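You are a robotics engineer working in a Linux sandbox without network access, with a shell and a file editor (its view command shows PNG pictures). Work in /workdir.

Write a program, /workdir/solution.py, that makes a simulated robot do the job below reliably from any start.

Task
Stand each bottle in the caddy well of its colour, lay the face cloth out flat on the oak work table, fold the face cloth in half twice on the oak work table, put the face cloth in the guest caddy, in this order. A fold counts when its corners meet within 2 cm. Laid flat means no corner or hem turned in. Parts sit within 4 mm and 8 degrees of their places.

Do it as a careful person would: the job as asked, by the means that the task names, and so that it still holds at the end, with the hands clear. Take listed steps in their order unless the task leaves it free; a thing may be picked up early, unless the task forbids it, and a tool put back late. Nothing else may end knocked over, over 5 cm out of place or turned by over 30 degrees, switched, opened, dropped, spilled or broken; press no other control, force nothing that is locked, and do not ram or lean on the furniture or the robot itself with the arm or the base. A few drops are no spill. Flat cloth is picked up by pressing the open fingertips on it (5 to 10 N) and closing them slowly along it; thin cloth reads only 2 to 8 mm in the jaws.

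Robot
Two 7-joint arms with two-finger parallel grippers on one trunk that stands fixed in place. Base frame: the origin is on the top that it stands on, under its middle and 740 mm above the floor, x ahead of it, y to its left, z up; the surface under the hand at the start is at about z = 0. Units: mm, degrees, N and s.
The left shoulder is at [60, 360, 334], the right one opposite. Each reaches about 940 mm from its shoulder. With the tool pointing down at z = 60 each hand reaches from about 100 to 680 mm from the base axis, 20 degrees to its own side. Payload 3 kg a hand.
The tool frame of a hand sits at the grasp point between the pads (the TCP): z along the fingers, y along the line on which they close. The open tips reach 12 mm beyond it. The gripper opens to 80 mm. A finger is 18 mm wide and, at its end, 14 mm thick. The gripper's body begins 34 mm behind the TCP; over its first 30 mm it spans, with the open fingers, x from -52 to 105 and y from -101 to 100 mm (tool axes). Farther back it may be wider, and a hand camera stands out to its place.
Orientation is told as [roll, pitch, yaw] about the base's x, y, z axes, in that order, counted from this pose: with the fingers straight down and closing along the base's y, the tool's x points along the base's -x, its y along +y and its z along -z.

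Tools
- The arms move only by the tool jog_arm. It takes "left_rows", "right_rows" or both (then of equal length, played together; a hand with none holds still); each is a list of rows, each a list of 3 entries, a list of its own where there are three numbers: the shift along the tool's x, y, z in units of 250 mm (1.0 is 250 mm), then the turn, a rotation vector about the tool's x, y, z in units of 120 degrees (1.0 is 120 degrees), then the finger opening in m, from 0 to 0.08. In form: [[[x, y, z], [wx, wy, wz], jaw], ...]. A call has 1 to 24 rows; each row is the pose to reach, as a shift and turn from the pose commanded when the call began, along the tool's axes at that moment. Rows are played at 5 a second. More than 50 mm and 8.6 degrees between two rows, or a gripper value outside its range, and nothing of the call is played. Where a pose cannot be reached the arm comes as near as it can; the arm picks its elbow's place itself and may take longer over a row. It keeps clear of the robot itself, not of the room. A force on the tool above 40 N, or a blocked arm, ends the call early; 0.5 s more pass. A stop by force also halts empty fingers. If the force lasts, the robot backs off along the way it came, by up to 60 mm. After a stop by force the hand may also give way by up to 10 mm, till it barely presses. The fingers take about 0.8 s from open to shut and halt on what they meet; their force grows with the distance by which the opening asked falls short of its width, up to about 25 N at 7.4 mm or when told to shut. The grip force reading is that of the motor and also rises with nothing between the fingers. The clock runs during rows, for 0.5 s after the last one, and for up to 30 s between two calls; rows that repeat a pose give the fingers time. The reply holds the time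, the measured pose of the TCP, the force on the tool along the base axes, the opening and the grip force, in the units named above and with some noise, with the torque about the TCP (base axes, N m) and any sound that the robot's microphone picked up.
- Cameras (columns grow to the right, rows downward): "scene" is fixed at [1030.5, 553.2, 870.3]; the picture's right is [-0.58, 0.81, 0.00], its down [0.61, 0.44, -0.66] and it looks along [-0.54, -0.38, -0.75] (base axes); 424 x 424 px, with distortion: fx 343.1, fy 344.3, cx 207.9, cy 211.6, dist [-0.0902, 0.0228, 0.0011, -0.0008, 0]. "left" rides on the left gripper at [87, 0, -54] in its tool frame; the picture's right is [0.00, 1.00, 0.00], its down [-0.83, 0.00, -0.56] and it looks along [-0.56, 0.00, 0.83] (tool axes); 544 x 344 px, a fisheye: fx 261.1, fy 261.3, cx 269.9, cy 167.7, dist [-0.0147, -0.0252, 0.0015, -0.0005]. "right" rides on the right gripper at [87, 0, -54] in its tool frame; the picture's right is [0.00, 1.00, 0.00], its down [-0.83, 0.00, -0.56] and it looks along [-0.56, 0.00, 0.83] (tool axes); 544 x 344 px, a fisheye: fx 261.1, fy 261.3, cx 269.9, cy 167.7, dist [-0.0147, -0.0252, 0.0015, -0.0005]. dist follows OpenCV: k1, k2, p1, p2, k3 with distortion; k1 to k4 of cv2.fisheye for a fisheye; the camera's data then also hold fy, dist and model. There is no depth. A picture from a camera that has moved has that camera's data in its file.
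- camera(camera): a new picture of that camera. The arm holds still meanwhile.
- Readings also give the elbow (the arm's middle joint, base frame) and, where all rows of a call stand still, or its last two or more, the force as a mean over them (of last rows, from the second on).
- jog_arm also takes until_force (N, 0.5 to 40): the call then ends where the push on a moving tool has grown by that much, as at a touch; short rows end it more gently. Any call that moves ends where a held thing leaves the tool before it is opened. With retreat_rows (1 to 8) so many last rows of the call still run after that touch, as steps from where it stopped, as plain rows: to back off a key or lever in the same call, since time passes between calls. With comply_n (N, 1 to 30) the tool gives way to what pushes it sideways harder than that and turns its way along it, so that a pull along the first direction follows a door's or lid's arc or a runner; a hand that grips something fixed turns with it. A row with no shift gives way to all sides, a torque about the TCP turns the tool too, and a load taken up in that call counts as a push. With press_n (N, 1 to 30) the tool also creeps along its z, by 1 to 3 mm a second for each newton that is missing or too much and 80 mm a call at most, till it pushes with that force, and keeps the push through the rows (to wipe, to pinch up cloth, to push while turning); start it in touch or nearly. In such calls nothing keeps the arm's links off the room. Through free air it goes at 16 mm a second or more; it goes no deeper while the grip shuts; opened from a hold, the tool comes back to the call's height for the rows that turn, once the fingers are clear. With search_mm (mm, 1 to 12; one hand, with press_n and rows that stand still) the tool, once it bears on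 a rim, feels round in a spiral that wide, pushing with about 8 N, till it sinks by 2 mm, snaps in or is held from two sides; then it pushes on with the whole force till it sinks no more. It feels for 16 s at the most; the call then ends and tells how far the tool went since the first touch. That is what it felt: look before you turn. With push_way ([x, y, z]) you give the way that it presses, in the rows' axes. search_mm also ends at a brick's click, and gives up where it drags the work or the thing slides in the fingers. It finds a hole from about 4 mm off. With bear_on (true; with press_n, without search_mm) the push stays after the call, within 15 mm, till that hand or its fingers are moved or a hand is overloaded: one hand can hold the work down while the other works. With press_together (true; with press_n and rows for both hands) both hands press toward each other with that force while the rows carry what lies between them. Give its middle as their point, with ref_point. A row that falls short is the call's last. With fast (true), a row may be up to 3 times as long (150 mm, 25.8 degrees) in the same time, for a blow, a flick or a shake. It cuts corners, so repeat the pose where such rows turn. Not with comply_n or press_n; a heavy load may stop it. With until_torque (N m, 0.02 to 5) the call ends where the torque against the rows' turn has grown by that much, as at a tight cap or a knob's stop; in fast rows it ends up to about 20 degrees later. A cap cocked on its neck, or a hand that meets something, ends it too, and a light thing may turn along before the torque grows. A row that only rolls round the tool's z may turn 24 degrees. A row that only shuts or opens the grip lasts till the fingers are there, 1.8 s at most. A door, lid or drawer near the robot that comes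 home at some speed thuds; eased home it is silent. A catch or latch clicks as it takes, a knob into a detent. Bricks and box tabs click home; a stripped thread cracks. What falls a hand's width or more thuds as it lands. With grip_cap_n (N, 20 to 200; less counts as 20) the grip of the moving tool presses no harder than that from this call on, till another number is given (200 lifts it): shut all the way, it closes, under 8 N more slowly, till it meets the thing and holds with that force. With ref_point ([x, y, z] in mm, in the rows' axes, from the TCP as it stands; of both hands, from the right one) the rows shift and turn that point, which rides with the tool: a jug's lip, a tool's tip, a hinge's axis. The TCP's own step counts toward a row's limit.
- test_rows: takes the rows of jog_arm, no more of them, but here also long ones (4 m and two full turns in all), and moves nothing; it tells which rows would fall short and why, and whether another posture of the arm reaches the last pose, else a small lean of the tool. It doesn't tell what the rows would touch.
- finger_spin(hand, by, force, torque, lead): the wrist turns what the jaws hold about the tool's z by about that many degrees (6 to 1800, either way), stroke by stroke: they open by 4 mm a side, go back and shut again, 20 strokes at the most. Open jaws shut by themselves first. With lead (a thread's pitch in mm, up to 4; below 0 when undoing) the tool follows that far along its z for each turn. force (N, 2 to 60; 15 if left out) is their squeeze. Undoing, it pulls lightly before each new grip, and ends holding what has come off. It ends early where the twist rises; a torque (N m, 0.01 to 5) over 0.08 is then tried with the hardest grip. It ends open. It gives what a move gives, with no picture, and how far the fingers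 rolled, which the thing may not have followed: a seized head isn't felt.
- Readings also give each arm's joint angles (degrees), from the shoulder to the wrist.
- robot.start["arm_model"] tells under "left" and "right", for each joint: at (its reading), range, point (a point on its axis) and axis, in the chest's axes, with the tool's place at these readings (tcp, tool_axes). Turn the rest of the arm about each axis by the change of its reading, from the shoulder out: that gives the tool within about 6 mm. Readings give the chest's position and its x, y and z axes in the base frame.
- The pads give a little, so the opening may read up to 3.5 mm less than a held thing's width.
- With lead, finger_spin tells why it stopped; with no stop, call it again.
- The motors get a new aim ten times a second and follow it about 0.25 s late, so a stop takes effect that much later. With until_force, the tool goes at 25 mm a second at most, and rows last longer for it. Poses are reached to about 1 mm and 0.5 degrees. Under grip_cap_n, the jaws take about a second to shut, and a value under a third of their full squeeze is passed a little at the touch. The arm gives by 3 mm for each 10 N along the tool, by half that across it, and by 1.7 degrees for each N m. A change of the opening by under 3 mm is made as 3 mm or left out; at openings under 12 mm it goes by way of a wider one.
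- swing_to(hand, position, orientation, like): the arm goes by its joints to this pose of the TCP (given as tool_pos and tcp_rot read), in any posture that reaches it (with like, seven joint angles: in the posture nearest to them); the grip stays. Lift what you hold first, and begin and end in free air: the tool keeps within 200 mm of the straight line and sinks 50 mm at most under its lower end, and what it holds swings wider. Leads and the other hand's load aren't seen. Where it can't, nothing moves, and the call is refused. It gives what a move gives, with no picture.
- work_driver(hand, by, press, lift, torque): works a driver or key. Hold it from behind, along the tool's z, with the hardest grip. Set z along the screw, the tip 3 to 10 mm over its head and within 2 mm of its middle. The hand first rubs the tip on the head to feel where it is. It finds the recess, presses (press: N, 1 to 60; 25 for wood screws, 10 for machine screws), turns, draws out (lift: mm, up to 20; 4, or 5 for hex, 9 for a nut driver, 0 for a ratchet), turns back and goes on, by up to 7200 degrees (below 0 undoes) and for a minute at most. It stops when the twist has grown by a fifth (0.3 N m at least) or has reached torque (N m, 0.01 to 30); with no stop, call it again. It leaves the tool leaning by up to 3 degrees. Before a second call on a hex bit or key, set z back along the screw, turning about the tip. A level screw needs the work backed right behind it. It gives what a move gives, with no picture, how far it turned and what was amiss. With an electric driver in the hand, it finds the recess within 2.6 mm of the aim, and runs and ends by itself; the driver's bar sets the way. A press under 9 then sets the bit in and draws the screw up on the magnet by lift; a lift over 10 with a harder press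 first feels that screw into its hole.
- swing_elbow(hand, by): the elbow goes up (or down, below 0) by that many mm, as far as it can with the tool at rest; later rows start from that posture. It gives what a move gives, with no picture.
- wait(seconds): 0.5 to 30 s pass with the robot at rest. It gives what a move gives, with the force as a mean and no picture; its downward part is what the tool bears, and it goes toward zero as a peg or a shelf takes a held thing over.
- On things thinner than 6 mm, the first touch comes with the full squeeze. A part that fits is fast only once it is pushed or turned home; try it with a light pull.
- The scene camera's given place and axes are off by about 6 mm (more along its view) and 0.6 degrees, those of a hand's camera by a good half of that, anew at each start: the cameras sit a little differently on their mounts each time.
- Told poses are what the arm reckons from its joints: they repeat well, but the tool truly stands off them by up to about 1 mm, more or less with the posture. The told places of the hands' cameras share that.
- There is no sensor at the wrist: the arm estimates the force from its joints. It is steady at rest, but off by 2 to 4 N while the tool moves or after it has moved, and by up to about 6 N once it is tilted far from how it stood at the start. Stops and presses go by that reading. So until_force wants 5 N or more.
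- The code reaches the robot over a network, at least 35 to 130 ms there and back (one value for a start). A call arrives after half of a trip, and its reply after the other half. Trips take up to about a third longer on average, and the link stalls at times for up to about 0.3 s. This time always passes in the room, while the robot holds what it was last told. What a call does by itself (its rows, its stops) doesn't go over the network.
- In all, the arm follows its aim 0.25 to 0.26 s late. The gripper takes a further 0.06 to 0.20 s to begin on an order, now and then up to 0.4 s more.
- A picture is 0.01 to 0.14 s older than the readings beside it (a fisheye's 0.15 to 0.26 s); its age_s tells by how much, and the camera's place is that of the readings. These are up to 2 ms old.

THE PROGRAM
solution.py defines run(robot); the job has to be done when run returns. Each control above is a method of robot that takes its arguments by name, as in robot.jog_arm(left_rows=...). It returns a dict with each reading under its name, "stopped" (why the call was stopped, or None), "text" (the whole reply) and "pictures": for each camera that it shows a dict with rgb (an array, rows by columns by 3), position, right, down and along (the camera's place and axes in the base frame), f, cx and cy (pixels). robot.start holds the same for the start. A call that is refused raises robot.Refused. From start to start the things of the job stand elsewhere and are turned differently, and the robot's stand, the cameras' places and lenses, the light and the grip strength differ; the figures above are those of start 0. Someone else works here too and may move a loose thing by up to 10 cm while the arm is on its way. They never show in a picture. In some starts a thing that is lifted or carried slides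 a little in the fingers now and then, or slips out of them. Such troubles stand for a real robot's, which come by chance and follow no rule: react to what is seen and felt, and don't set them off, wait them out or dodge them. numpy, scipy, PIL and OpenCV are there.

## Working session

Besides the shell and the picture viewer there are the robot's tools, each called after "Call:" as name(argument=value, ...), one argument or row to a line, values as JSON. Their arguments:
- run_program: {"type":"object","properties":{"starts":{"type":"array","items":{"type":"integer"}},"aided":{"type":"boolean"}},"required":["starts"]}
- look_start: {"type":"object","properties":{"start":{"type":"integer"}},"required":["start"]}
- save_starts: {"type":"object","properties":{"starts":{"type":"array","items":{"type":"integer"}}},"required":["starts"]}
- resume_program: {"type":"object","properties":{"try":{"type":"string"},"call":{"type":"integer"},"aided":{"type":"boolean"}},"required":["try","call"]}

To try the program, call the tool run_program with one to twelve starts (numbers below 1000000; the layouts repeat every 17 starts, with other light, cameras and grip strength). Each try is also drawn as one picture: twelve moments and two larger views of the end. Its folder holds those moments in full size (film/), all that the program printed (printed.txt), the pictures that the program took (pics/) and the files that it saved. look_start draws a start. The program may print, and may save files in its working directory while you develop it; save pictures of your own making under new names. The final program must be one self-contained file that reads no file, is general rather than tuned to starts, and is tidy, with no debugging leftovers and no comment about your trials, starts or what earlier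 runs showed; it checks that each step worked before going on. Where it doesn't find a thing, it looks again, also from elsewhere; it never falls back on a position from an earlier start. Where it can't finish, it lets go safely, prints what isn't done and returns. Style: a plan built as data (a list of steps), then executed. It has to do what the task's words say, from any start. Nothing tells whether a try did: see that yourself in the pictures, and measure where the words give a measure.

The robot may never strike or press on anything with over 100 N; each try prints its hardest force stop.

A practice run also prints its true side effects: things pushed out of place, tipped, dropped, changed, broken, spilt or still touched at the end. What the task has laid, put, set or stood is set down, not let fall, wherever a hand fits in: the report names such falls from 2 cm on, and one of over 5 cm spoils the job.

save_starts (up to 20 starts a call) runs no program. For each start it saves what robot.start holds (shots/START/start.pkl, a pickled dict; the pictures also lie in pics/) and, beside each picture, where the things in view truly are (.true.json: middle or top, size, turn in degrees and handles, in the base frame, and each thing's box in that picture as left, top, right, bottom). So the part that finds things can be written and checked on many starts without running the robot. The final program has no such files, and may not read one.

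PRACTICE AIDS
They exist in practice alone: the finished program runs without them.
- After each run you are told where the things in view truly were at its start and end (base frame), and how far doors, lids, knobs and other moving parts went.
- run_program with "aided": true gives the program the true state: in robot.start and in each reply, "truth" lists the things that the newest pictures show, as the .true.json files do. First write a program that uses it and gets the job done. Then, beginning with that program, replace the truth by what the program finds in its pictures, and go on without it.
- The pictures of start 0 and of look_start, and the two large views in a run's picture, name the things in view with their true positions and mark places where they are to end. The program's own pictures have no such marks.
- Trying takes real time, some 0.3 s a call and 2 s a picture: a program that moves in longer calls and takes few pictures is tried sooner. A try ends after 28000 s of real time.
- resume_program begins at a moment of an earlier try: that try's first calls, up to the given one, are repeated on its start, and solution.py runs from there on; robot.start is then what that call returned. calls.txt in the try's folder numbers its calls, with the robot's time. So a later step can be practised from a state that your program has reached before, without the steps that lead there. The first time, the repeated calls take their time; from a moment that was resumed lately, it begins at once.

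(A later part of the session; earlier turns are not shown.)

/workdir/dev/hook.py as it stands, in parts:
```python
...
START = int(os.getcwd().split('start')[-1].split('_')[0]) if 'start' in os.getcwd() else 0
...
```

Call:
run_program(
  starts=[312,313,314,315,316,317,318,319,320,321,322,323],
  aided=true,
)

```text
start 312: the program ran to its end; ended at 569 s after 245 calls; force stops 0; side effects: none; picture: runs/038_start312/film.png
truly, at the start (base frame, mm): after sun bottle middle [363.0, 325.0, 44.0], turned -102.0 degrees; bath foam bottle middle [443.0, 205.0, 44.0], turned -93.0 degrees; hand wash bottle middle [492.0, 422.0, 39.0], turned -167.0 degrees; bath salts bottle middle [363.0, 205.0, 37.0], turned -75.0 degrees; shampoo bottle middle [403.0, 265.0, 44.0], turned -66.0 degrees; face cloth middle [376.0, -90.0, 12.0], its own corners [[428.0, 26.0, 3.0], [343.0, 78.0, 3.0], [289.0, -205.0, 10.0], [402.0, -256.0, 6.0]], 42% lying open; oak work table top [353.0, -50.0, 0.0], turned -90.0 degrees; toiletries tray middle [403.0, 265.0, 6.0], turned -90.0 degrees; yellow t-shirt middle [641.0, -421.0, 32.0], its own corners (two of the hem, then the upper outer ends) [[562.0, -425.0, 1.0], [634.0, -417.0, 1.0], [690.0, -519.0, 1.0], [586.0, -344.0, 1.0]], the middle of its top edge [725.0, -443.0, 5.0], 20% lying open; guest caddy middle [378.0, -375.0, 14.0], turned -90.0 degrees
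truly, at the end (base frame, mm): after sun bottle middle [496.0, -287.0, 44.0], turned -102.0 degrees; bath foam bottle middle [496.0, -332.0, 44.0], turned -93.0 degrees; hand wash bottle middle [496.0, -375.0, 44.0], turned 152.0 degrees; bath salts bottle middle [496.0, -419.0, 37.0], turned -75.0 degrees; shampoo bottle middle [497.0, -464.0, 44.0], turned -66.0 degrees; face cloth middle [510.0, -23.0, 8.0], its own corners [[661.0, 131.0, 3.0], [487.0, 26.0, 3.0], [312.0, -100.0, 16.0], [543.0, -39.0, 3.0]], 54% lying open; oak work table top [353.0, -50.0, 0.0], turned -90.0 degrees; guest caddy top [341.0, -375.0, 5.0], turned -90.0 degrees
lay the cloth out flat: it slipped out of the fingers
lay the cloth out flat: a hand was stopped on its way
lay the cloth out flat: a hand was stopped on its way
lay the cloth out flat: a hand was stopped on its way
lay the cloth out flat: a hand was stopped on its way
lay the cloth out flat: the fingers closed on nothing
lay the cloth out flat: a hand was stopped on its way
lay the cloth out flat: a hand was stopped on its way
lay the cloth out flat: a hand was stopped on its way
lay the cloth out flat: a hand was stopped on its way
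Stopped: the cloth was not found. Not done: lay the cloth out flat; fold the cloth in half; fold it in half again; slide it beside the caddy; put it in the caddy; take the hands clear.

start 313: the program ran to its end; ended at 593 s after 262 calls; force stops 0; side effects: none; picture: runs/038_start313/film.png
truly, at the start (base frame, mm): after sun bottle middle [313.0, 275.0, 44.0], turned -102.0 degrees; bath foam bottle middle [393.0, 155.0, 44.0], turned -93.0 degrees; hand wash bottle middle [385.0, 368.0, 39.0], turned 127.0 degrees; bath salts bottle middle [313.0, 155.0, 37.0], turned -75.0 degrees; shampoo bottle middle [353.0, 215.0, 44.0], turned -66.0 degrees; face cloth middle [338.0, -141.0, 12.0], its own corners [[389.0, -24.0, 3.0], [303.0, 26.0, 3.0], [252.0, -257.0, 10.0], [365.0, -306.0, 6.0]], 42% lying open; oak work table top [303.0, -100.0, 0.0], turned -90.0 degrees; guest caddy top [290.0, -425.0, 5.0], turned -90.0 degrees; toiletries tray middle [353.0, 215.0, 6.0], turned -90.0 degrees
truly, at the end (base frame, mm): after sun bottle middle [446.0, -337.0, 44.0], turned -101.0 degrees; bath foam bottle middle [447.0, -382.0, 44.0], turned -94.0 degrees; hand wash bottle middle [446.0, -425.0, 44.0], turned 96.0 degrees; bath salts bottle middle [447.0, -469.0, 37.0], turned -77.0 degrees; shampoo bottle middle [447.0, -513.0, 44.0], turned -66.0 degrees; face cloth middle [294.0, -418.0, 20.0], its own corners [[214.0, -351.0, 26.0], [226.0, -344.0, 20.0], [219.0, -354.0, 16.0], [224.0, -360.0, 8.0]], 26% lying open; oak work table top [303.0, -100.0, 0.0], turned -90.0 degrees; guest caddy top [291.0, -425.0, 5.0], turned -90.0 degrees; guest caddy middle [328.0, -425.0, 14.0], turned -90.0 degrees; yellow t-shirt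 middle [591.0, -471.0, 32.0], its own corners (two of the hem, then the upper outer ends) [[512.0, -475.0, 1.0], [584.0, -467.0, 1.0], [640.0, -569.0, 1.0], [536.0, -394.0, 1.0]], the middle of its top edge [675.0, -493.0, 5.0], 20% lying open
lay the cloth out flat: it slipped out of the fingers
The job is done.

start 314: the program ran to its end; ended at 536 s after 245 calls; force stops 0; side effects: none; picture: runs/038_start314/film.png
truly, at the start (base frame, mm): after sun bottle middle [381.0, 284.0, 44.0], turned -106.0 degrees; bath foam bottle middle [452.0, 158.0, 44.0], turned -97.0 degrees; hand wash bottle middle [438.0, 284.0, 44.0], turned 102.0 degrees; bath salts bottle middle [373.0, 164.0, 37.0], turned -79.0 degrees; shampoo bottle middle [417.0, 221.0, 44.0], turned -70.0 degrees; face cloth middle [378.0, -86.0, 12.0], its own corners [[429.0, 29.0, 3.0], [344.0, 81.0, 4.0], [292.0, -203.0, 10.0], [412.0, -254.0, 3.0]], 43% lying open; oak work table top [353.0, -100.0, 0.0], turned -90.0 degrees; guest caddy top [341.0, -425.0, 5.0], turned -90.0 degrees; toiletries tray middle [417.0, 221.0, 6.0], turned -94.0 degrees; yellow t-shirt middle [641.0, -471.0, 32.0], its own corners (two of the hem, then the upper outer ends) [[562.0, -475.0, 1.0], [634.0, -467.0, 1.0], [690.0, -569.0, 1.0], [586.0, -394.0, 1.0]], the middle of its top edge [725.0, -493.0, 5.0], 20% lying open; guest caddy middle [378.0, -425.0, 14.0], turned -90.0 degrees
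truly, at the end (base frame, mm): after sun bottle middle [496.0, -337.0, 44.0], turned -66.0 degrees; bath foam bottle middle [496.0, -382.0, 44.0], turned -97.0 degrees; hand wash bottle middle [496.0, -426.0, 44.0], turned 102.0 degrees; bath salts bottle middle [496.0, -470.0, 37.0], turned -81.0 degrees; shampoo bottle middle [496.0, -514.0, 44.0], turned -70.0 degrees; face cloth middle [546.0, -92.0, 3.0], its own corners [[689.0, 72.0, 12.0], [393.0, 53.0, 3.0], [413.0, -244.0, 10.0], [705.0, -224.0, 16.0]], 100% lying open; oak work table top [353.0, -100.0, 0.0], turned -90.0 degrees; guest caddy top [341.0, -425.0, 5.0], turned -90.0 degrees
stand bottle 1 of 5 in its well: it slipped out of the fingers
fold the cloth in half: it slipped out of the fingers
Stopped: the cloth was not found. Not done: lay the cloth out flat; fold the cloth in half; fold it in half again; slide it beside the caddy; put it in the caddy; take the hands clear.

start 315: the program ran to its end; ended at 630 s after 290 calls; force stops 2, the hardest at 40 N; side effects: none; picture: runs/038_start315/film.png
truly, at the start (base frame, mm): after sun bottle middle [313.0, 275.0, 44.0], turned -102.0 degrees; bath foam bottle middle [393.0, 155.0, 44.0], turned -93.0 degrees; hand wash bottle middle [454.0, 292.0, 39.0], turned 46.0 degrees; bath salts bottle middle [313.0, 155.0, 37.0], turned -75.0 degrees; shampoo bottle middle [353.0, 215.0, 44.0], turned -66.0 degrees; face cloth middle [322.0, -113.0, 12.0], its own corners [[381.0, -1.0, 3.0], [299.0, 56.0, 4.0], [228.0, -224.0, 10.0], [345.0, -283.0, 3.0]], 43% lying open; oak work table top [303.0, -100.0, 0.0], turned -90.0 degrees; guest caddy top [291.0, -425.0, 5.0], turned -90.0 degrees; toiletries tray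 middle [353.0, 215.0, 6.0], turned -90.0 degrees
truly, at the end (base frame, mm): after sun bottle middle [447.0, -338.0, 44.0], turned -100.0 degrees; bath foam bottle middle [447.0, -380.0, 44.0], turned -93.0 degrees; hand wash bottle middle [447.0, -425.0, 44.0], turned 46.0 degrees; bath salts bottle middle [447.0, -469.0, 37.0], turned -75.0 degrees; shampoo bottle middle [446.0, -514.0, 44.0], turned -66.0 degrees; face cloth middle [451.0, -107.0, 7.0], its own corners [[383.0, 52.0, 8.0], [386.0, 46.0, 3.0], [378.0, -256.0, 3.0], [372.0, -245.0, 8.0]], 53% lying open; oak work table top [303.0, -100.0, 0.0], turned -90.0 degrees; guest caddy top [291.0, -425.0, 5.0], turned -90.0 degrees
fold it in half again: it slipped out of the fingers
fold it in half again: the fingers closed on nothing
fold it in half again: the fingers closed on nothing
fold it in half again: a hand was stopped on its way
fold it in half again: a hand was stopped on its way
Stopped: no success with: fold it in half again. Not done: fold it in half again; slide it beside the caddy; put it in the caddy; take the hands clear.

start 316: the program ran to its end; ended at 414 s after 222 calls; force stops 0; side effects: none; picture: runs/038_start316/film.png
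truly, at the start (base frame, mm): after sun bottle middle [320.0, 273.0, 44.0], turned -98.0 degrees; bath foam bottle middle [408.0, 158.0, 44.0], turned -89.0 degrees; hand wash bottle middle [403.0, 367.0, 39.0], turned -107.0 degrees; bath salts bottle middle [328.0, 153.0, 37.0], turned -71.0 degrees; shampoo bottle middle [364.0, 215.0, 44.0], turned -62.0 degrees; face cloth middle [323.0, -108.0, 12.0], its own corners [[375.0, 8.0, 3.0], [290.0, 60.0, 3.0], [236.0, -223.0, 10.0], [356.0, -275.0, 3.0]], 43% lying open; oak work table top [303.0, -100.0, 0.0], turned -90.0 degrees; guest caddy top [290.0, -425.0, 5.0], turned -90.0 degrees; toiletries tray middle [364.0, 215.0, 6.0], turned -86.0 degrees
truly, at the end (base frame, mm): after sun bottle middle [446.0, -337.0, 44.0], turned -98.0 degrees; bath foam bottle middle [447.0, -382.0, 44.0], turned -90.0 degrees; hand wash bottle middle [446.0, -425.0, 44.0], turned -145.0 degrees; bath salts bottle middle [446.0, -469.0, 37.0], turned -63.0 degrees; shampoo bottle middle [446.0, -514.0, 44.0], turned -63.0 degrees; face cloth middle [301.0, -330.0, 26.0], its own corners [[231.0, -263.0, 3.0], [240.0, -259.0, 13.0], [232.0, -266.0, 17.0], [234.0, -269.0, 35.0]], 24% lying open; oak work table top [303.0, -100.0, 0.0], turned -90.0 degrees; guest caddy top [290.0, -425.0, 5.0], turned -90.0 degrees; guest caddy middle [328.0, -425.0, 14.0], turned -90.0 degrees; yellow t-shirt middle [591.0, -471.0, 32.0], its own corners (two of the hem, then the upper outer ends) [[512.0, -476.0, 1.0], [584.0, -467.0, 1.0], [640.0, -569.0, 1.0], [536.0, -394.0, 1.0]], the middle of its top edge [675.0, -493.0, 5.0], 20% lying open
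put it in the caddy: it slipped out of the fingers
slide it beside the caddy: the cloth cannot be slid
slide it beside the caddy: the cloth cannot be slid
slide it beside the caddy: the cloth cannot be slid
slide it beside the caddy: the cloth cannot be slid
Stopped: no success with: slide it beside the caddy. Not done: slide it beside the caddy; put it in the caddy; take the hands clear.

start 317: the program ran to its end; ended at 1048 s after 432 calls; force stops 0; side effects: none; picture: runs/038_start317/film.png
truly, at the start (base frame, mm): after sun bottle middle [313.0, 375.0, 44.0], turned -102.0 degrees; bath foam bottle middle [393.0, 255.0, 44.0], turned -93.0 degrees; hand wash bottle middle [382.0, 469.0, 39.0], turned 18.0 degrees; bath salts bottle middle [313.0, 255.0, 37.0], turned -75.0 degrees; shampoo bottle middle [353.0, 315.0, 44.0], turned -66.0 degrees; face cloth middle [311.0, -40.0, 12.0], its own corners [[367.0, 74.0, 3.0], [284.0, 128.0, 3.0], [222.0, -153.0, 10.0], [330.0, -206.0, 8.0]], 42% lying open; oak work table top [303.0, 0.0, 0.0], turned -90.0 degrees; guest caddy top [290.0, -325.0, 5.0], turned -90.0 degrees; toiletries tray middle [353.0, 315.0, 6.0], turned -90.0 degrees
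truly, at the end (base frame, mm): after sun bottle middle [446.0, -236.0, 44.0], turned -136.0 degrees; bath foam bottle middle [446.0, -281.0, 44.0], turned -93.0 degrees; hand wash bottle middle [446.0, -325.0, 44.0], turned -32.0 degrees; bath salts bottle middle [445.0, -369.0, 37.0], turned -75.0 degrees; shampoo bottle middle [447.0, -413.0, 44.0], turned -66.0 degrees; face cloth middle [546.0, 10.0, 3.0], its own corners [[722.0, -114.0, -4.0], [428.0, -164.0, 3.0], [379.0, 135.0, 3.0], [673.0, 172.0, 3.0]], 100% lying open; oak work table top [303.0, 0.0, 0.0], turned -90.0 degrees; guest caddy top [290.0, -325.0, 5.0], turned -90.0 degrees; toiletries tray middle [353.0, 315.0, 6.0], turned -90.0 degrees
lay the cloth out flat: a hand was stopped on its way
Stopped: no success with: lay the cloth out flat. Not done: lay the cloth out flat; fold the cloth in half; fold it in half again; slide it beside the caddy; put it in the caddy; take the hands clear.

start 318: the program ran to its end; ended at 627 s after 283 calls; force stops 5, the hardest at 40 N; side effects: none; picture: runs/038_start318/film.png
truly, at the start (base frame, mm): after sun bottle middle [325.0, 279.0, 44.0], turned -111.0 degrees; bath foam bottle middle [385.0, 148.0, 44.0], turned -102.0 degrees; hand wash bottle middle [438.0, 372.0, 39.0], turned 166.0 degrees; bath salts bottle middle [306.0, 161.0, 37.0], turned -84.0 degrees; shampoo bottle middle [355.0, 213.0, 44.0], turned -75.0 degrees; face cloth middle [327.0, -117.0, 12.0], its own corners [[385.0, -5.0, 3.0], [303.0, 51.0, 3.0], [234.0, -228.0, 10.0], [350.0, -286.0, 3.0]], 43% lying open; oak work table top [303.0, -100.0, 0.0], turned -90.0 degrees; yellow t-shirt middle [591.0, -471.0, 32.0], its own corners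 (two of the hem, then the upper outer ends) [[512.0, -475.0, 1.0], [584.0, -467.0, 1.0], [640.0, -569.0, 1.0], [536.0, -394.0, 1.0]], the middle of its top edge [675.0, -493.0, 5.0], 20% lying open; toiletries tray middle [355.0, 213.0, 6.0], turned -99.0 degrees
truly, at the end (base frame, mm): after sun bottle middle [447.0, -337.0, 44.0], turned -113.0 degrees; bath foam bottle middle [446.0, -380.0, 44.0], turned -102.0 degrees; hand wash bottle middle [447.0, -424.0, 44.0], turned 132.0 degrees; bath salts bottle middle [446.0, -470.0, 37.0], turned -84.0 degrees; shampoo bottle middle [446.0, -513.0, 44.0], turned -76.0 degrees; face cloth middle [453.0, -89.0, 7.0], its own corners [[382.0, 69.0, 9.0], [386.0, 60.0, 3.0], [379.0, -238.0, 4.0], [377.0, -223.0, 9.0]], 52% lying open; oak work table top [303.0, -100.0, 0.0], turned -90.0 degrees; guest caddy top [291.0, -425.0, 5.0], turned -90.0 degrees; toiletries tray middle [365.0, 198.0, 6.0], turned -97.0 degrees
lay the cloth out flat: it slipped out of the fingers
lay the cloth out flat: the fingers closed on nothing
fold it in half again: a hand was stopped on its way
fold it in half again: a hand was stopped on its way
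fold it in half again: a hand was stopped on its way
fold it in half again: a hand was stopped on its way
fold it in half again: a hand was stopped on its way
Stopped: no success with: fold it in half again. Not done: fold it in half again; slide it beside the caddy; put it in the caddy; take the hands clear.

start 319: the program ran to its end; ended at 970 s after 389 calls; force stops 0; side effects: none; picture: runs/038_start319/film.png
truly, at the start (base frame, mm): after sun bottle middle [302.0, 277.0, 44.0], turned -84.0 degrees; bath foam bottle middle [415.0, 187.0, 44.0], turned -75.0 degrees; hand wash bottle middle [357.0, 299.0, 44.0], turned 132.0 degrees; bath salts bottle middle [339.0, 162.0, 37.0], turned -57.0 degrees; shampoo bottle middle [359.0, 232.0, 44.0], turned -48.0 degrees; face cloth middle [356.0, -128.0, 12.0], its own corners [[411.0, -14.0, 3.0], [327.0, 40.0, 3.0], [266.0, -241.0, 10.0], [385.0, -296.0, 3.0]], 43% lying open; oak work table top [303.0, -100.0, 0.0], turned -90.0 degrees; guest caddy top [291.0, -425.0, 5.0], turned -90.0 degrees; toiletries tray middle [359.0, 232.0, 6.0], turned -72.0 degrees
truly, at the end (base frame, mm): after sun bottle middle [445.0, -337.0, 44.0], turned -84.0 degrees; bath foam bottle middle [445.0, -381.0, 44.0], turned -80.0 degrees; hand wash bottle middle [447.0, -424.0, 44.0], turned 87.0 degrees; bath salts bottle middle [447.0, -469.0, 37.0], turned -57.0 degrees; shampoo bottle middle [447.0, -514.0, 44.0], turned -48.0 degrees; face cloth middle [584.0, -71.0, 7.0], its own corners [[447.0, -158.0, 6.0], [566.0, 119.0, 3.0], [488.0, 9.0, 10.0], [604.0, -262.0, 3.0]], 57% lying open; oak work table top [303.0, -100.0, 0.0], turned -90.0 degrees; guest caddy top [291.0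, -425.0, 5.0], turned -90.0 degrees
stand bottle 2 of 5 in its well: it slipped out of the fingers
stand bottle 5 of 5 in its well: it slipped out of the fingers
lay the cloth out flat: it slipped out of the fingers
lay the cloth out flat: a hand was stopped on its way
lay the cloth out flat: a hand was stopped on its way
lay the cloth out flat: a hand was stopped on its way
lay the cloth out flat: a hand was stopped on its way
lay the cloth out flat: a hand was stopped on its way
Stopped: no success with: lay the cloth out flat. Not done: lay the cloth out flat; fold the cloth in half; fold it in half again; slide it beside the caddy; put it in the caddy; take the hands clear.

start 320: the program ran to its end; ended at 483 s after 221 calls; force stops 0; side effects: none; picture: runs/038_start320/film.png
truly, at the start (base frame, mm): after sun bottle middle [325.0, 373.0, 44.0], turned -96.0 degrees; bath foam bottle middle [416.0, 261.0, 44.0], turned -87.0 degrees; hand wash bottle middle [432.0, 456.0, 39.0], turned 152.0 degrees; bath salts bottle middle [337.0, 253.0, 37.0], turned -69.0 degrees; shampoo bottle middle [371.0, 317.0, 44.0], turned -60.0 degrees; face cloth middle [378.0, -9.0, 12.0], its own corners [[415.0, 112.0, 3.0], [324.0, 153.0, 3.0], [307.0, -135.0, 10.0], [432.0, -171.0, 3.0]], 43% lying open; oak work table top [303.0, 0.0, 0.0], turned -90.0 degrees; guest caddy top [290.0, -325.0, 5.0], turned -90.0 degrees; toiletries tray middle [371.0, 317.0, 6.0], turned -84.0 degrees
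truly, at the end (base frame, mm): after sun bottle middle [448.0, -237.0, 44.0], turned -133.0 degrees; bath foam bottle middle [448.0, -282.0, 44.0], turned -87.0 degrees; hand wash bottle middle [448.0, -325.0, 44.0], turned 104.0 degrees; bath salts bottle middle [448.0, -370.0, 37.0], turned -69.0 degrees; shampoo bottle middle [448.0, -413.0, 44.0], turned -61.0 degrees; face cloth middle [291.0, -333.0, 19.0], its own corners [[216.0, -279.0, 13.0], [224.0, -259.0, 9.0], [212.0, -272.0, 27.0], [221.0, -257.0, 19.0]], 26% lying open; oak work table top [303.0, 0.0, 0.0], turned -90.0 degrees; guest caddy top [292.0, -326.0, 5.0], turned -90.0 degrees; yellow t-shirt middle [591.0, -371.0, 32.0], its own corners (two of the hem, then the upper outer ends) [[512.0, -376.0, 1.0], [584.0, -367.0, 1.0], [640.0, -469.0, 1.0], [536.0, -294.0, 1.0]], the middle of its top edge [675.0, -393.0, 5.0], 20% lying open; guest caddy middle [329.0, -326.0, 14.0], turned -90.0 degrees; toiletries tray middle [371.0, 317.0, 6.0], turned -84.0 degrees
fold the cloth in half: it slipped out of the fingers
The job is done.

start 321: the program ran to its end; ended at 753 s after 320 calls; force stops 0; side effects: none; picture: runs/038_start321/film.png
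truly, at the start (base frame, mm): after sun bottle middle [313.0, 275.0, 44.0], turned -102.0 degrees; bath foam bottle middle [393.0, 155.0, 44.0], turned -93.0 degrees; hand wash bottle middle [354.0, 347.0, 39.0], turned 39.0 degrees; bath salts bottle middle [313.0, 155.0, 37.0], turned -75.0 degrees; shampoo bottle middle [353.0, 215.0, 44.0], turned -66.0 degrees; face cloth middle [345.0, -77.0, 12.0], its own corners [[398.0, 38.0, 3.0], [313.0, 91.0, 3.0], [257.0, -191.0, 10.0], [376.0, -245.0, 3.0]], 42% lying open; oak work table top [303.0, -100.0, 0.0], turned -90.0 degrees; guest caddy top [291.0, -425.0, 5.0], turned -90.0 degrees; toiletries tray middle [353.0, 215.0, 6.0], turned -90.0 degrees; yellow t-shirt middle [591.0, -471.0, 32.0], its own corners (two of the hem, then the upper outer ends) [[512.0, -475.0, 1.0], [584.0, -467.0, 1.0], [640.0, -569.0, 1.0], [536.0, -394.0, 1.0]], the middle of its top edge [675.0, -493.0, 5.0], 20% lying open; guest caddy middle [328.0, -425.0, 14.0], turned -90.0 degrees
truly, at the end (base frame, mm): after sun bottle middle [446.0, -338.0, 44.0], turned -101.0 degrees; bath foam bottle middle [446.0, -382.0, 44.0], turned -93.0 degrees; hand wash bottle middle [447.0, -424.0, 44.0], turned 41.0 degrees; bath salts bottle middle [446.0, -470.0, 37.0], turned -78.0 degrees; shampoo bottle middle [446.0, -513.0, 44.0], turned -66.0 degrees; face cloth middle [294.0, -418.0, 19.0], its own corners [[222.0, -356.0, 8.0], [230.0, -346.0, 8.0], [226.0, -337.0, 16.0], [227.0, -355.0, 30.0]], 26% lying open; oak work table top [303.0, -100.0, 0.0], turned -90.0 degrees; guest caddy top [291.0, -425.0, 5.0], turned -90.0 degrees; guest caddy middle [328.0, -425.0, 14.0], turned -90.0 degrees; yellow t-shirt middle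 [591.0, -471.0, 32.0], its own corners (two of the hem, then the upper outer ends) [[512.0, -475.0, 1.0], [584.0, -467.0, 1.0], [640.0, -569.0, 1.0], [536.0, -394.0, 1.0]], the middle of its top edge [675.0, -493.0, 5.0], 20% lying open
fold it in half again: it slipped out of the fingers
The job is done.

start 322: the program ran to its end; ended at 832 s after 379 calls; force stops 0; side effects: none; picture: runs/038_start322/film.png
truly, at the start (base frame, mm): after sun bottle middle [306.0, 375.0, 44.0], turned -101.0 degrees; bath foam bottle middle [388.0, 257.0, 44.0], turned -92.0 degrees; hand wash bottle middle [454.0, 372.0, 39.0], turned -108.0 degrees; bath salts bottle middle [308.0, 255.0, 37.0], turned -74.0 degrees; shampoo bottle middle [347.0, 316.0, 44.0], turned -65.0 degrees; face cloth middle [375.0, -4.0, 12.0], its own corners [[428.0, 111.0, 3.0], [343.0, 164.0, 3.0], [288.0, -119.0, 10.0], [407.0, -172.0, 3.0]], 42% lying open; oak work table top [303.0, 0.0, 0.0], turned -90.0 degrees; guest caddy top [290.0, -325.0, 5.0], turned -90.0 degrees; toiletries tray middle [347.0, 316.0, 6.0], turned -89.0 degrees
truly, at the end (base frame, mm): after sun bottle middle [442.0, -237.0, 44.0], turned -136.0 degrees; bath foam bottle middle [444.0, -282.0, 44.0], turned -91.0 degrees; hand wash bottle middle [444.0, -325.0, 44.0], turned -141.0 degrees; bath salts bottle middle [445.0, -371.0, 37.0], turned -74.0 degrees; shampoo bottle middle [445.0, -414.0, 44.0], turned -65.0 degrees; face cloth middle [288.0, -329.0, 19.0], its own corners [[209.0, -256.0, 12.0], [218.0, -261.0, 32.0], [220.0, -267.0, 8.0], [209.0, -272.0, 14.0]], 26% lying open; oak work table top [303.0, 0.0, 0.0], turned -90.0 degrees; guest caddy top [289.0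, -327.0, 5.0], turned -90.0 degrees; yellow t-shirt middle [591.0, -371.0, 32.0], its own corners (two of the hem, then the upper outer ends) [[512.0, -376.0, 1.0], [584.0, -367.0, 1.0], [640.0, -469.0, 1.0], [536.0, -294.0, 1.0]], the middle of its top edge [675.0, -393.0, 5.0], 20% lying open; guest caddy middle [326.0, -327.0, 14.0], turned -90.0 degrees; toiletries tray middle [347.0, 316.0, 6.0], turned -89.0 degrees
put it in the caddy: it slipped out of the fingers
lay the cloth out flat: the fingers closed on nothing
The job is done.

start 323: the program ran to its end; ended at 407 s after 226 calls; force stops 0; side effects: none; picture: runs/038_start323/film.png
truly, at the start (base frame, mm): after sun bottle middle [363.0, 375.0, 44.0], turned -102.0 degrees; bath foam bottle middle [443.0, 255.0, 44.0], turned -93.0 degrees; hand wash bottle middle [504.0, 411.0, 39.0], turned 60.0 degrees; bath salts bottle middle [363.0, 255.0, 37.0], turned -75.0 degrees; shampoo bottle middle [403.0, 315.0, 44.0], turned -66.0 degrees; face cloth middle [416.0, -17.0, 12.0], its own corners [[471.0, 97.0, 3.0], [387.0, 151.0, 3.0], [327.0, -130.0, 10.0], [445.0, -185.0, 3.0]], 43% lying open; oak work table top [353.0, 0.0, 0.0], turned -90.0 degrees; guest caddy top [341.0, -325.0, 5.0], turned -90.0 degrees; toiletries tray middle [403.0, 315.0, 6.0], turned -90.0 degrees
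truly, at the end (base frame, mm): after sun bottle middle [496.0, -238.0, 44.0], turned -135.0 degrees; bath foam bottle middle [496.0, -281.0, 44.0], turned -93.0 degrees; hand wash bottle middle [496.0, -324.0, 44.0], turned 22.0 degrees; bath salts bottle middle [496.0, -368.0, 37.0], turned -75.0 degrees; shampoo bottle middle [496.0, -413.0, 44.0], turned -66.0 degrees; face cloth middle [335.0, -330.0, 18.0], its own corners [[265.0, -266.0, 8.0], [260.0, -266.0, 14.0], [255.0, -265.0, 19.0], [258.0, -267.0, 29.0]], 26% lying open; oak work table top [353.0, 0.0, 0.0], turned -90.0 degrees; guest caddy top [341.0, -325.0, 5.0], turned -90.0 degrees; guest caddy middle [378.0, -325.0, 14.0], turned -90.0 degrees; yellow t-shirt middle [641.0, -371.0, 32.0], its own corners (two of the hem, then the upper outer ends) [[562.0, -375.0, 1.0], [634.0, -367.0, 1.0], [690.0, -469.0, 1.0], [586.0, -294.0, 1.0]], the middle of its top edge [725.0, -393.0, 5.0], 20% lying open; toiletries tray middle [403.0, 315.0, 6.0], turned -90.0 degrees
slide it beside the caddy: the cloth cannot be slid
slide it beside the caddy: the cloth cannot be slid
slide it beside the caddy: the cloth cannot be slid
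slide it beside the caddy: the cloth cannot be slid
Stopped: no success with: slide it beside the caddy. Not done: slide it beside the caddy; put it in the caddy; take the hands clear.
```

```bash
cd /workdir; grep -h "] down" runs/038_*/log.txt | awk '{print $NF}' | sort -n | tr '\n' ' '; echo; grep -h "search" runs/038_*/log.txt | cut -c1-100; for s in 312 319; do echo == $s; sed -n '/FAULT/,$p' runs/038_start$s/log.txt | grep -vE "there|caddy \[" | sed -E 's/quad \[\[.*\]\] (\[[^]]*\] [0-9.]+ cloth)/quad \1/; s/ w[0-9]+ c[0-9]+//; s/ +/ /g' | cut -c1-235 | grep -v AGAIN | head -44; done
```

```text
-0.93 -0.58 -0.46 -0.44 -0.43 -0.35 -0.28 -0.25 -0.23 -0.15 -0.04 -0.02 0.01 0.05 0.08 0.11 0.12 0.17 0.17 0.38 0.41 0.42 0.45 0.47 0.51 0.51 0.53 0.54 0.56 0.56 0.56 0.58 0.67 0.78 0.79 0.86 0.94 0.99 1.21 1.22 1.23 1.47 1.54 1.6 1.75 1.8 1.96 2.09 2.16 2.21 2.29 2.34 2.46 2.59 2.66 2.73 3.54 4.02 20.02 24.16 
[133s w271 c63 p14] search [2.15 1.91] -1.28 
[230s w445 c122 p23] search [-2.14  1.86] 3.06 
== 312
[250s p28] FAULT ('lay_out', 2, ('left', 'right'), 1.0) cloth TRUE [[418, 133, 3], [414, 154, 30], [356, -135, 27], [377, -154, 3]] top 60.0 open 0.27
[250s p28] SETBACK lay the cloth out flat it slipped out of the fingers 
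[262s p29] quad [ 80.52 324.84 85.54 309.07] 23.37 cloth TRUE [[418, 133, 3], [414, 154, 30], [356, -135, 27], [377, -154, 3]] top 60.0 open 0.27
[262s p29] hem [373.85 153.19] [ 361.36 -156.08] True 
[280s p30] nip [(25.6, 4.2), (27.4, 4.5)] 
[302s p31] quad [263.81 264.62 264.1 231.98] 93.86 cloth TRUE [[491, 149, 13], [637, 113, 3], [660, -155, 15], [406, -63, 5]] top 36.0 open 0.6
[302s p31] hem [409.51 -61.71] [ 599.95 -165.92] True 
[322s p32] nip [(16.3, 4.9), (20.1, 7.3)] 
[345s p33] quad [294.24 279.62 302.47 271.44] 24.55 cloth TRUE [[392, 93, 4], [391, -181, 3], [687, -194, 5], [692, 91, 9]] top 23.0 open 0.94
[345s p33] corner left [396.34 92.18] -133.31 -45 cloth TRUE [[392, 93, 4], [391, -181, 3], [687, -194, 5], [692, 91, 9]] top 23.0 open 0.94
[362s p34] nip [(15.8, 2.4)] 
[379s p34] ! jog_arm ['left hand out of reach, approached as far as the arm can: row 5 (row 5: the arm is stretched; short by 7.0 mm and 0.0 degrees)'] 
[392s p35] quad [154.48 408.95 167.23 422.23] 106.61 cloth TRUE [[654, -180, 10], [506, -42, 3], [391, 157, 3], [491, -75, 3]] top 21.0 open 0.62
[392s p35] hem [ 443.64 -132.85] [ 653.47 -176.92] True 
[397s p35] ! jog_arm ['left hand out of reach, approached as far as the arm can: row 20 (row 20: the arm would meet the other arm; short by 14.0 mm and 0.0 degrees)'] 
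[397s p35] SETBACK lay the cloth out flat a hand was stopped on its way 
[406s p36] quad [154.58 408.45 166.48 422.6 ] 106.38 cloth TRUE [[654, -180, 10], [506, -42, 3], [391, 157, 3], [491, -75, 3]] top 21.0 open 0.62
[406s p36] hem [ 443.25 -132.55] [ 653.13 -176.91] True 
[412s p36] ! jog_arm ['left hand out of reach, approached as far as the arm can: row 20 (row 20: the arm would meet the other arm; short by 14.0 mm and 0.0 degrees)'] 
[412s p36] SETBACK lay the cloth out flat a hand was stopped on its way 
[421s p37] quad [154.9 409.3 167.47 423.15] 107.09 cloth TRUE [[654, -180, 10], [506, -42, 3], [391, 157, 3], [491, -75, 3]] top 21.0 open 0.62
[421s p37] hem [ 444.4 -133.72] [ 654.54 -176.91] True 
[427s p37] ! jog_arm ['left hand out of reach, approached as far as the arm can: row 20 (row 20: the arm would meet the other arm; short by 13.0 mm and 0.0 degrees)'] 
[427s p37] SETBACK lay the cloth out flat a hand was stopped on its way 
[436s p38] quad [155.2 408.21 166.34 422.78] 106.76 cloth TRUE [[654, -180, 10], [506, -42, 3], [391, 157, 3], [491, -75, 3]] top 21.0 open 0.62
[436s p38] hem [ 444.42 -133.82] [ 652.86 -177.54] True 
[442s p38] ! jog_arm ['left hand out of reach, approached as far as the arm can: row 20 (row 20: the arm would meet the other arm; short by 6.0 mm and 0.0 degrees)'] 
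[442s p38] SETBACK lay the cloth out flat a hand was stopped on its way 
[451s p39] quad [154.04 408.42 166.42 422.78] 106.62 cloth TRUE [[654, -180, 10], [506, -42, 3], [391, 157, 3], [491, -75, 3]] top 21.0 open 0.62
[451s p39] corner right [393.41 156.54] 37.76 45 cloth TRUE [[654, -180, 10], [506, -42, 3], [391, 157, 3], [491, -75, 3]] top 21.0 open 0.62
[462s p40] nip [(24.4, 0.0)] 
[462s p40] SETBACK lay the cloth out flat the fingers closed on nothing 
[468s p41] quad [153.56 407.71 173.59 419.46] 107.11 cloth TRUE [[654, -180, 10], [506, -42, 3], [394, 154, 3], [491, -75, 3]] top 21.0 open 0.61
[468s p41] hem [ 442.89 -132.64] [ 654.45 -176.88] True 
[474s p41] ! jog_arm ['left hand out of reach, approached as far as the arm can: row 20 (row 20: the arm would meet the other arm; short by 29.0 mm and 1.0 degrees)'] 
[474s p41] SETBACK lay the cloth out flat a hand was stopped on its way 
[483s p42] quad [154.01 407.05 173.64 419.18] 107.11 cloth TRUE [[654, -180, 10], [506, -42, 3], [394, 154, 3], [491, -75, 3]] top 21.0 open 0.61
[483s p42] hem [ 444.29 -133.41] [ 654.5 -176.86] True 
[488s p42] ! jog_arm ['left hand out of reach, approached as far as the arm can: row 20 (row 20: the arm would meet the other arm; short by 29.0 mm and 1.0 degrees)'] 
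[488s p42] SETBACK lay the cloth out flat a hand was stopped on its way 
[498s p43] quad [154.68 407.45 174.05 419.15] 106.97 cloth TRUE [[654, -180, 10], [506, -42, 3], [394, 154, 3], [491, -75, 3]] top 21.0 open 0.61
[498s p43] hem [ 443.19 -132.85] [ 653.33 -177.59] True 
[503s p43] ! jog_arm ['left hand out of reach, approached as far as the arm can: row 20 (row 20: the arm would meet the other arm; short by 28.0 mm and 1.0 degrees)'] 
[503s p43] SETBACK lay the cloth out flat a hand was stopped on its way 
== 319
[332s p34] FAULT ('lay_out', 2, ('left',), 0.9) cloth TRUE [[418, -127, 9], [362, -155, 55], [395, -226, 314], [401, -255, 19]] top 314.0 open 0.13
[332s p34] SETBACK lay the cloth out flat it slipped out of the fingers 
[361s p36] quad [145.75 131.02 188.8 102.86] 41.05 cloth TRUE [[400, -126, 3], [374, -80, 5], [473, -176, 3], [409, -256, 3]] top 63.0 open 0.26
[361s p36] corner left [440.14 -75.13] -48.22 45 cloth TRUE [[400, -126, 3], [374, -80, 5], [473, -176, 3], [409, -256, 3]] top 63.0 open 0.26
[377s p37] nip [(23.1, 6.4)] 
[401s p38] quad [218.89 178.89 319.34 130.26] 91.64 cloth TRUE [[505, -162, 3], [621, 78, 3], [642, -99, 3], [449, -139, 3]] top 39.0 open 0.45
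[401s p38] hem [624.92 76.7 ] [443.38 -15.32] True 
[425s p39] nip [(20.9, 4.2), (24.2, 9.0)] 
[448s p40] quad [190.03 322.34 189.74 354.27] 114.58 cloth TRUE [[505, -194, 3], [603, 89, 3], [481, -51, 5], [593, -255, 21]] top 52.0 open 0.52
[448s p40] corner right [ 678.85 -255.47] 49.57 45 cloth TRUE [[505, -194, 3], [603, 89, 3], [481, -51, 5], [593, -255, 21]] top 52.0 open 0.52
[460s p41] nip [(15.7, 2.8)] 
[482s p42] quad [354.86 187.32 262.84 208.22] 108.81 cloth TRUE [[643, -128, 7], [384, -104, 3], [473, -154, 4], [702, 37, 8]] top 31.0 open 0.49
[482s p42] corner right [ 378.05 -113.42] 128.53 45 cloth TRUE [[643, -128, 7], [384, -104, 3], [473, -154, 4], [702, 37, 8]] top 31.0 open 0.49
[497s p43] nip [(15.8, 4.2)] 
[518s p44] quad [286.92 317.94 280.06 313.78] 115.1 cloth TRUE [[533, -8, 3], [682, 69, 3], [533, -60, 3], [368, -211, 5]] top 26.0 open 0.74
[518s p44] hem [680.17 65.63] [476.76 61.16] True 
[527s p44] ! jog_arm ['left hand out of reach, approached as far as the arm can: row 24 (row 24: the arm would meet the other arm; short by 10.0 mm and 3.0 degrees)', 'stopped in row 24 (left hand): the arm was blocked (arm near the ot
[527s p44] SETBACK lay the cloth out flat a hand was stopped on its way 
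[536s p45] quad [285.98 319.34 278.24 315.43] 115.66 cloth TRUE [[533, -8, 3], [682, 69, 3], [533, -60, 3], [368, -211, 5]] top 26.0 open 0.74
[536s p45] hem [680.27 66.8 ] [476.17 61.3 ] True 
[543s p45] ! jog_arm ['left hand out of reach, approached as far as the arm can: row 24 (row 24: the arm would meet the other arm; short by 10.0 mm and 3.0 degrees)', 'stopped in row 24 (left hand): the arm was blocked (arm near the ot
[543s p45] SETBACK lay the cloth out flat a hand was stopped on its way 
[552s p46] quad [285.86 319.1 279.82 314.81] 115.31 cloth TRUE [[533, -8, 3], [682, 69, 3], [533, -60, 3], [368, -211, 5]] top 26.0 open 0.74
[552s p46] hem [680.18 66.18] [476.55 61.47] True 
[559s p46] ! jog_arm ['left hand out of reach, approached as far as the arm can: row 24 (row 24: the arm would meet the other arm; short by 10.0 mm and 3.0 degrees)', 'stopped in row 24 (left hand): the arm was blocked (arm near the ot
[559s p46] SETBACK lay the cloth out flat a hand was stopped on its way 
[568s p47] quad [285.65 319.18 278.93 315.21] 115.42 cloth TRUE [[533, -8, 3], [682, 69, 3], [533, -60, 3], [368, -211, 5]] top 26.0 open 0.74
[568s p47] corner left [ 370.8 -209.75] -50.75 45 cloth TRUE [[533, -8, 3], [682, 69, 3], [533, -60, 3], [368, -211, 5]] top 26.0 open 0.74
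[590s p48] nip [(16.0, 7.0)] 
[620s p49] quad [168.23 265.16 245.07 341.13] 89.11 cloth TRUE [[542, -87, 3], [336, -213, 3], [516, -65, 3], [651, 62, 9]] top 31.0 open 0.67
[620s p49] corner right [ 339.13 -210.48] 132.7 45 cloth TRUE [[542, -87, 3], [336, -213, 3], [516, -65, 3], [651, 62, 9]] top 31.0 open 0.67
[636s p50] nip [(15.8, 4.2)] 
[658s p51] quad [295.95 312.96 292.27 308.27] 102.04 cloth TRUE [[528, -23, 3], [664, 78, 3], [555, -80, 3], [357, -205, 9]] top 28.0 open 0.76
[658s p51] hem [ 650.22 -114.41] [660.37 77.94] True 
[680s p52] ! jog_arm ['stopped in row 11 (left hand): the held thing left the tool; the commanded pose is now the measured one'] 
[686s p52] nip [(18.4, 6.7), (18.2, 7.3)] 
[696s p52] ! jog_arm ['left hand out of reach, approached as far as the arm can: row 14 (row 14: the arm would meet the other arm; short by 13.0 mm and 0.0 degrees)'] 
[696s p52] SETBACK lay the cloth out flat a hand was stopped on its way 
[718s p53] quad [191.49 204. 189.63 255.55] 42.98 cloth TRUE [[371, 40, 5], [445, -53, 16], [483, -224, 3], [321, -180, 10]] top 56.0 open 0.51
[718s p53] corner left [ 328.04 -208.7 ] -37.95 45 cloth TRUE [[371, 40, 5], [445, -53, 16], [483, -224, 3], [321, -180, 10]] top 56.0 open 0.51
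[745s p54] nip [(17.9, 6.4)] 
[776s p55] quad [352.47 723.2 377.47 183.51] 383.0 cloth TRUE [[490, -143, 3], [332, -68, 5], [525, -147, 8], [666, 76, 10]] top 39.0 open 0.42
[776s p55] hem [335.52 -68.93] [ 524.21 -146.61] True 
[781s p55] ! jog_arm ['left hand out of reach, approached as far as the arm can: row 23 (row 23: the arm would meet the other arm; short by 20.0 mm and 1.0 degrees)'] 
```

```bash
cd /workdir; cat > dev/rec.sh <<'E'
#!/bin/bash
# rec.sh PREFIX START FROM-REGEX N
sed -n "/$3/,\$p" /workdir/runs/$1_start$2/log.txt | grep -vE "there|caddy \[|AGAIN" | sed -E 's/quad \[\[.*\]\] (\[[^]]*\] [0-9.]+) cloth/quad \1/; s/ w[0-9]+ c[0-9]+//; s/ +/ /g; s/(corner.*) cloth TRUE.*/\1/; s/([0-9])\.[0-9]{2}([] ])/\1\2/g; s/jog_arm //; s/approached as far as the arm can: //; s/, ([0-9-])/,\1/g; s/the commanded pose is now the measured one//' | cut -c1-${5:-190} | head -${4:-30}
E
chmod +x dev/rec.sh; for s in 314 317; do echo == $s; dev/rec.sh 038 $s FAULT 34; done; echo == 315;  dev/rec.sh 038 315 FAULT 60 | tail -22
```

```text
== 314
[272s p30] FAULT ('fold_once',1, ('right',),0.45) cloth TRUE [[386,92,3], [552,84,99], [447,-171,15], [363,-207,3]] top 99.0 open 0.68
[272s p30] SETBACK fold the cloth in half it slipped out of the fingers 
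[288s p31] quad [192 278 226 297] 29.0 TRUE [[386,92,3], [545,90,7], [447,-171,15], [363,-207,3]] top 22.0 open 0.71
[288s p31] FOLD1 [159. -2. 4.] [84. 36. 12.] | False -2 
[290s p32] quad [193 279 229 300] 30 TRUE [[386,92,3], [545,90,7], [447,-171,15], [363,-207,3]] top 22.0 open 0.71
[290s p32] hem [387 90] [ 366 -204] True 
[310s p33] nip [(16.3,5.7), (16.4,5.3)] 
[331s p34] quad [299 303 293 300] 15 TRUE [[677,71,10], [384,73,3], [379,-227,8], [673,-229,14]] top 14.0 open 1.0
[344s p35] nip [(15.3,8.0), (18.2,3.0)] 
[360s p36] quad [148 313 147 305.2 ] 11 TRUE [[377,76,8], [383,73,3], [382,-228,7], [382,-221,12]] top 24.0 open 0.52
[360s p36] FOLD1 [ 6. -3. -5.] [ 0. -7. -5.] | True 9 
[361s p37] quad [150.6 317 150 308] 11 TRUE [[377,76,8], [383,73,3], [382,-228,7], [382,-221,12]] top 24.0 open 0.52
[361s p37] hem [379 77] [ 384 -225] True 
[380s p38] nip [(18.6,5.3), (21.9,6.5)] 
[402s p39] quad [555 234 248 247.6 ] 235 TRUE [[668,73,11], [470,-1,13], [637,-231,20], [689,-222,9]] top 40.0 open 0.64
[402s p39] corner left [669 73.6 ] -33 45
[418s p40] nip [(15.4,2.7)] 
[443s p41] quad [213.9 366 214 370] 114.9 TRUE [[658,74,11], [451,7,3], [387,-211,3], [570,-141,54]] top 54.0 open 0.48
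[443s p41] hem [452 4.8 ] [ 389 -209] True 
[463s p42] nip [(15.8,5.3), (19.0,3.8)] 
[484s p43] quad [270 292 298 289] 20.5 TRUE [[383,84,3], [674,38,10], [628,-247,3], [380,-195,3]] top 31.0 open 0.95
[484s p43] hem [385 82.5 ] [ 365 -198] True 
[504s p44] nip [(15.7,4.2), (16.0,6.5)] 
== 317
[400s p41] FAULT ('caddy',0, (),0) 
[405s p43] quad [136 167 152 165] 23 TRUE [[228,-255,8], [229,-248,14], [224,-252,18], [221,-259,28]] top 46.0 open 0.25
[405s p43] FOLD2 [1. 7. 6.] [-4. 3. 10.] [-7. -4. 20.] 14 | False 
[406s p44] quad [136 166 152 166] 22 TRUE [[228,-255,8], [229,-248,14], [224,-252,18], [221,-259,28]] top 46.0 open 0.25
[406s p44] FOLD2 [1. 7. 6.] [-4. 3. 10.] [-7. -4. 20.] 14 | False 
[408s p45] quad [138 169 154 168] 23 TRUE [[228,-255,8], [229,-248,14], [224,-252,18], [221,-259,28]] top 46.0 open 0.25
[408s p45] FOLD1 [1. 7. 6.] [ 3. 7. -10.] | False 126.2 
[409s p46] quad [139 170 156 170] 23 TRUE [[228,-255,8], [229,-248,14], [224,-252,18], [221,-259,28]] top 46.0 open 0.25
[409s p46] corner left [ 225 -405] 150 45
[421s p46] ! ['left hand out of reach, row 4 (row 4: the arm would meet the other arm; short by 12.0 mm and 2.0 degrees)'] 
[421s p46] SETBACK lay the cloth out flat a hand was stopped on its way 
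[433s p47] quad [139.1 169 155 170] 23 TRUE [[228,-255,8], [229,-248,14], [224,-252,18], [221,-259,28]] top 46.0 open 0.25
[433s p47] corner left [ 223 -250] -138 -45
[454s p48] nip [(28.6,7.0)] 
[482s p49] quad [145 247 77 287] 62 TRUE [[534,42,3], [545,-17,3], [661,-115,3], [668,-119,17]] top 32.0 open 0.45
[482s p49] corner right [479 131] 32 45
[500s p50] nip [(16.0,6.2)] 
[514s p50] ! ['right hand out of reach, row 5 (row 5: the arm is stretched; short by 4.0 mm and 0.0 degrees)'] 
[519s p51] quad [118.4 83 261 230] 70 TRUE [[635,99,3], [602,164,3], [427,-20,3], [507,10,9]] top 37.0 open 0.44
[519s p51] corner left [372 74] -112 -45
[540s p52] nip [(18.5,7.9)] 
[567s p53] quad [318 181 288.6 161] 92 TRUE [[441,124,14], [385,3,3], [642,-15,4], [594,37,7]] top 48.0 open 0.47
[567s p53] hem [371 -22] [ 656.9 -130] True 
[584s p54] ! ['stopped in row 11 (left hand): the held thing left the tool; '] 
[586s p54] nip [(17.9,4.4), (19.4,5.1)] 
[608s p55] quad [236 336 95 346] 106 TRUE [[425,125,3], [613,184,7], [537,-94,12], [497,-88,18]] top 30.0 open 0.6
[608s p55] hem [ 658 -127] [661.6 179] True 
[624s p56] nip [(17.4,4.4), (18.2,4.4)] 
[646s p57] quad [427 33 259 304] 144 TRUE [[418,130,3], [613,183,8], [540,-104,9], [497,-162,3]] top 21.0 open 0.69
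[646s p57] hem [420 128] [ 497 -158] False 
[646s p57] hem [ 662 -125] [659 175] True 
[660s p58] ! ['stopped in row 11 (right hand): the held thing left the tool; '] 
[666s p58] nip [(20.4,6.8), (19.5,5.9)] 
[689s p59] quad [491 105 259 304] 151 TRUE [[423,132,3], [617,181,9], [539,-101,9], [495,-162,3]] top 23.0 open 0.69
== 315
[593s p49] quad [149.5 310 144 304] 9 TRUE [[385,76,7], [388,70,3], [379,-232,3], [373,-221,8]] top 23.0 open 0.52
[593s p49] FOLD2 [ 3. -6. -4.] [ -6. -308. -4.] [ -12. -297. 1.] 308 | False 
[595s p50] quad [151 314 147 308.9 ] 9 TRUE [[385,76,7], [388,70,3], [379,-232,3], [373,-221,8]] top 23.0 open 0.52
[595s p50] FOLD1 [ 3. -6. -4.] [ 6. -11. -5.] | True 2 
[604s p51] nip [(22.0,0.0)] 
[604s p51] SETBACK fold it in half again the fingers closed on nothing 
[609s p52] quad [150 309 145 303] 9 TRUE [[383,52,8], [386,46,3], [378,-256,3], [372,-245,8]] top 23.0 open 0.53
[609s p52] FOLD2 [ 3. -6. -5.] [ -5. -308. -5.] [ -11. -297. 0.] 308 | False 
[610s p53] quad [152 314 146 309] 9 TRUE [[383,52,8], [386,46,3], [378,-256,3], [372,-245,8]] top 23.0 open 0.53
[610s p53] FOLD1 [ 3. -6. -5.] [ 6. -11. -5.] | True 2 
[615s p54] ! ['stopped in row 2 (right hand): the force on the tool passed its limit at 40 N (the readings are from after the stop); '] 
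[615s p54] SETBACK fold it in half again a hand was stopped on its way 
[619s p55] quad [149 310 144.9 304] 9 TRUE [[383,52,8], [386,46,3], [378,-256,3], [372,-245,8]] top 23.0 open 0.53
[619s p55] FOLD2 [ 3. -6. -5.] [ -5. -308. -5.] [ -11. -297. 0.] 308 | False 
[620s p56] quad [153 314 146 308] 10 TRUE [[383,52,8], [386,46,3], [378,-256,3], [372,-245,8]] top 23.0 open 0.53
[620s p56] FOLD1 [ 3. -6. -5.] [ 6. -11. -5.] | True 2 
[624s p57] ! ['stopped in row 2 (right hand): the force on the tool passed its limit at 40 N (the readings are from after the stop); '] 
[624s p57] SETBACK fold it in half again a hand was stopped on its way 
[628s p58] quad [151 309 145 304] 9.3 TRUE [[383,52,8], [386,46,3], [378,-256,3], [372,-245,8]] top 23.0 open 0.53
[628s p58] FOLD2 [ 3. -6. -5.] [ -5. -308. -5.] [ -11. -297. 0.] 308 | False 
[630s p59] quad [151 314 146 308] 10 TRUE [[383,52,8], [386,46,3], [378,-256,3], [372,-245,8]] top 23.0 open 0.53
[630s p59] FOLD1 [ 3. -6. -5.] [ 6. -11. -5.] | True 1 
```

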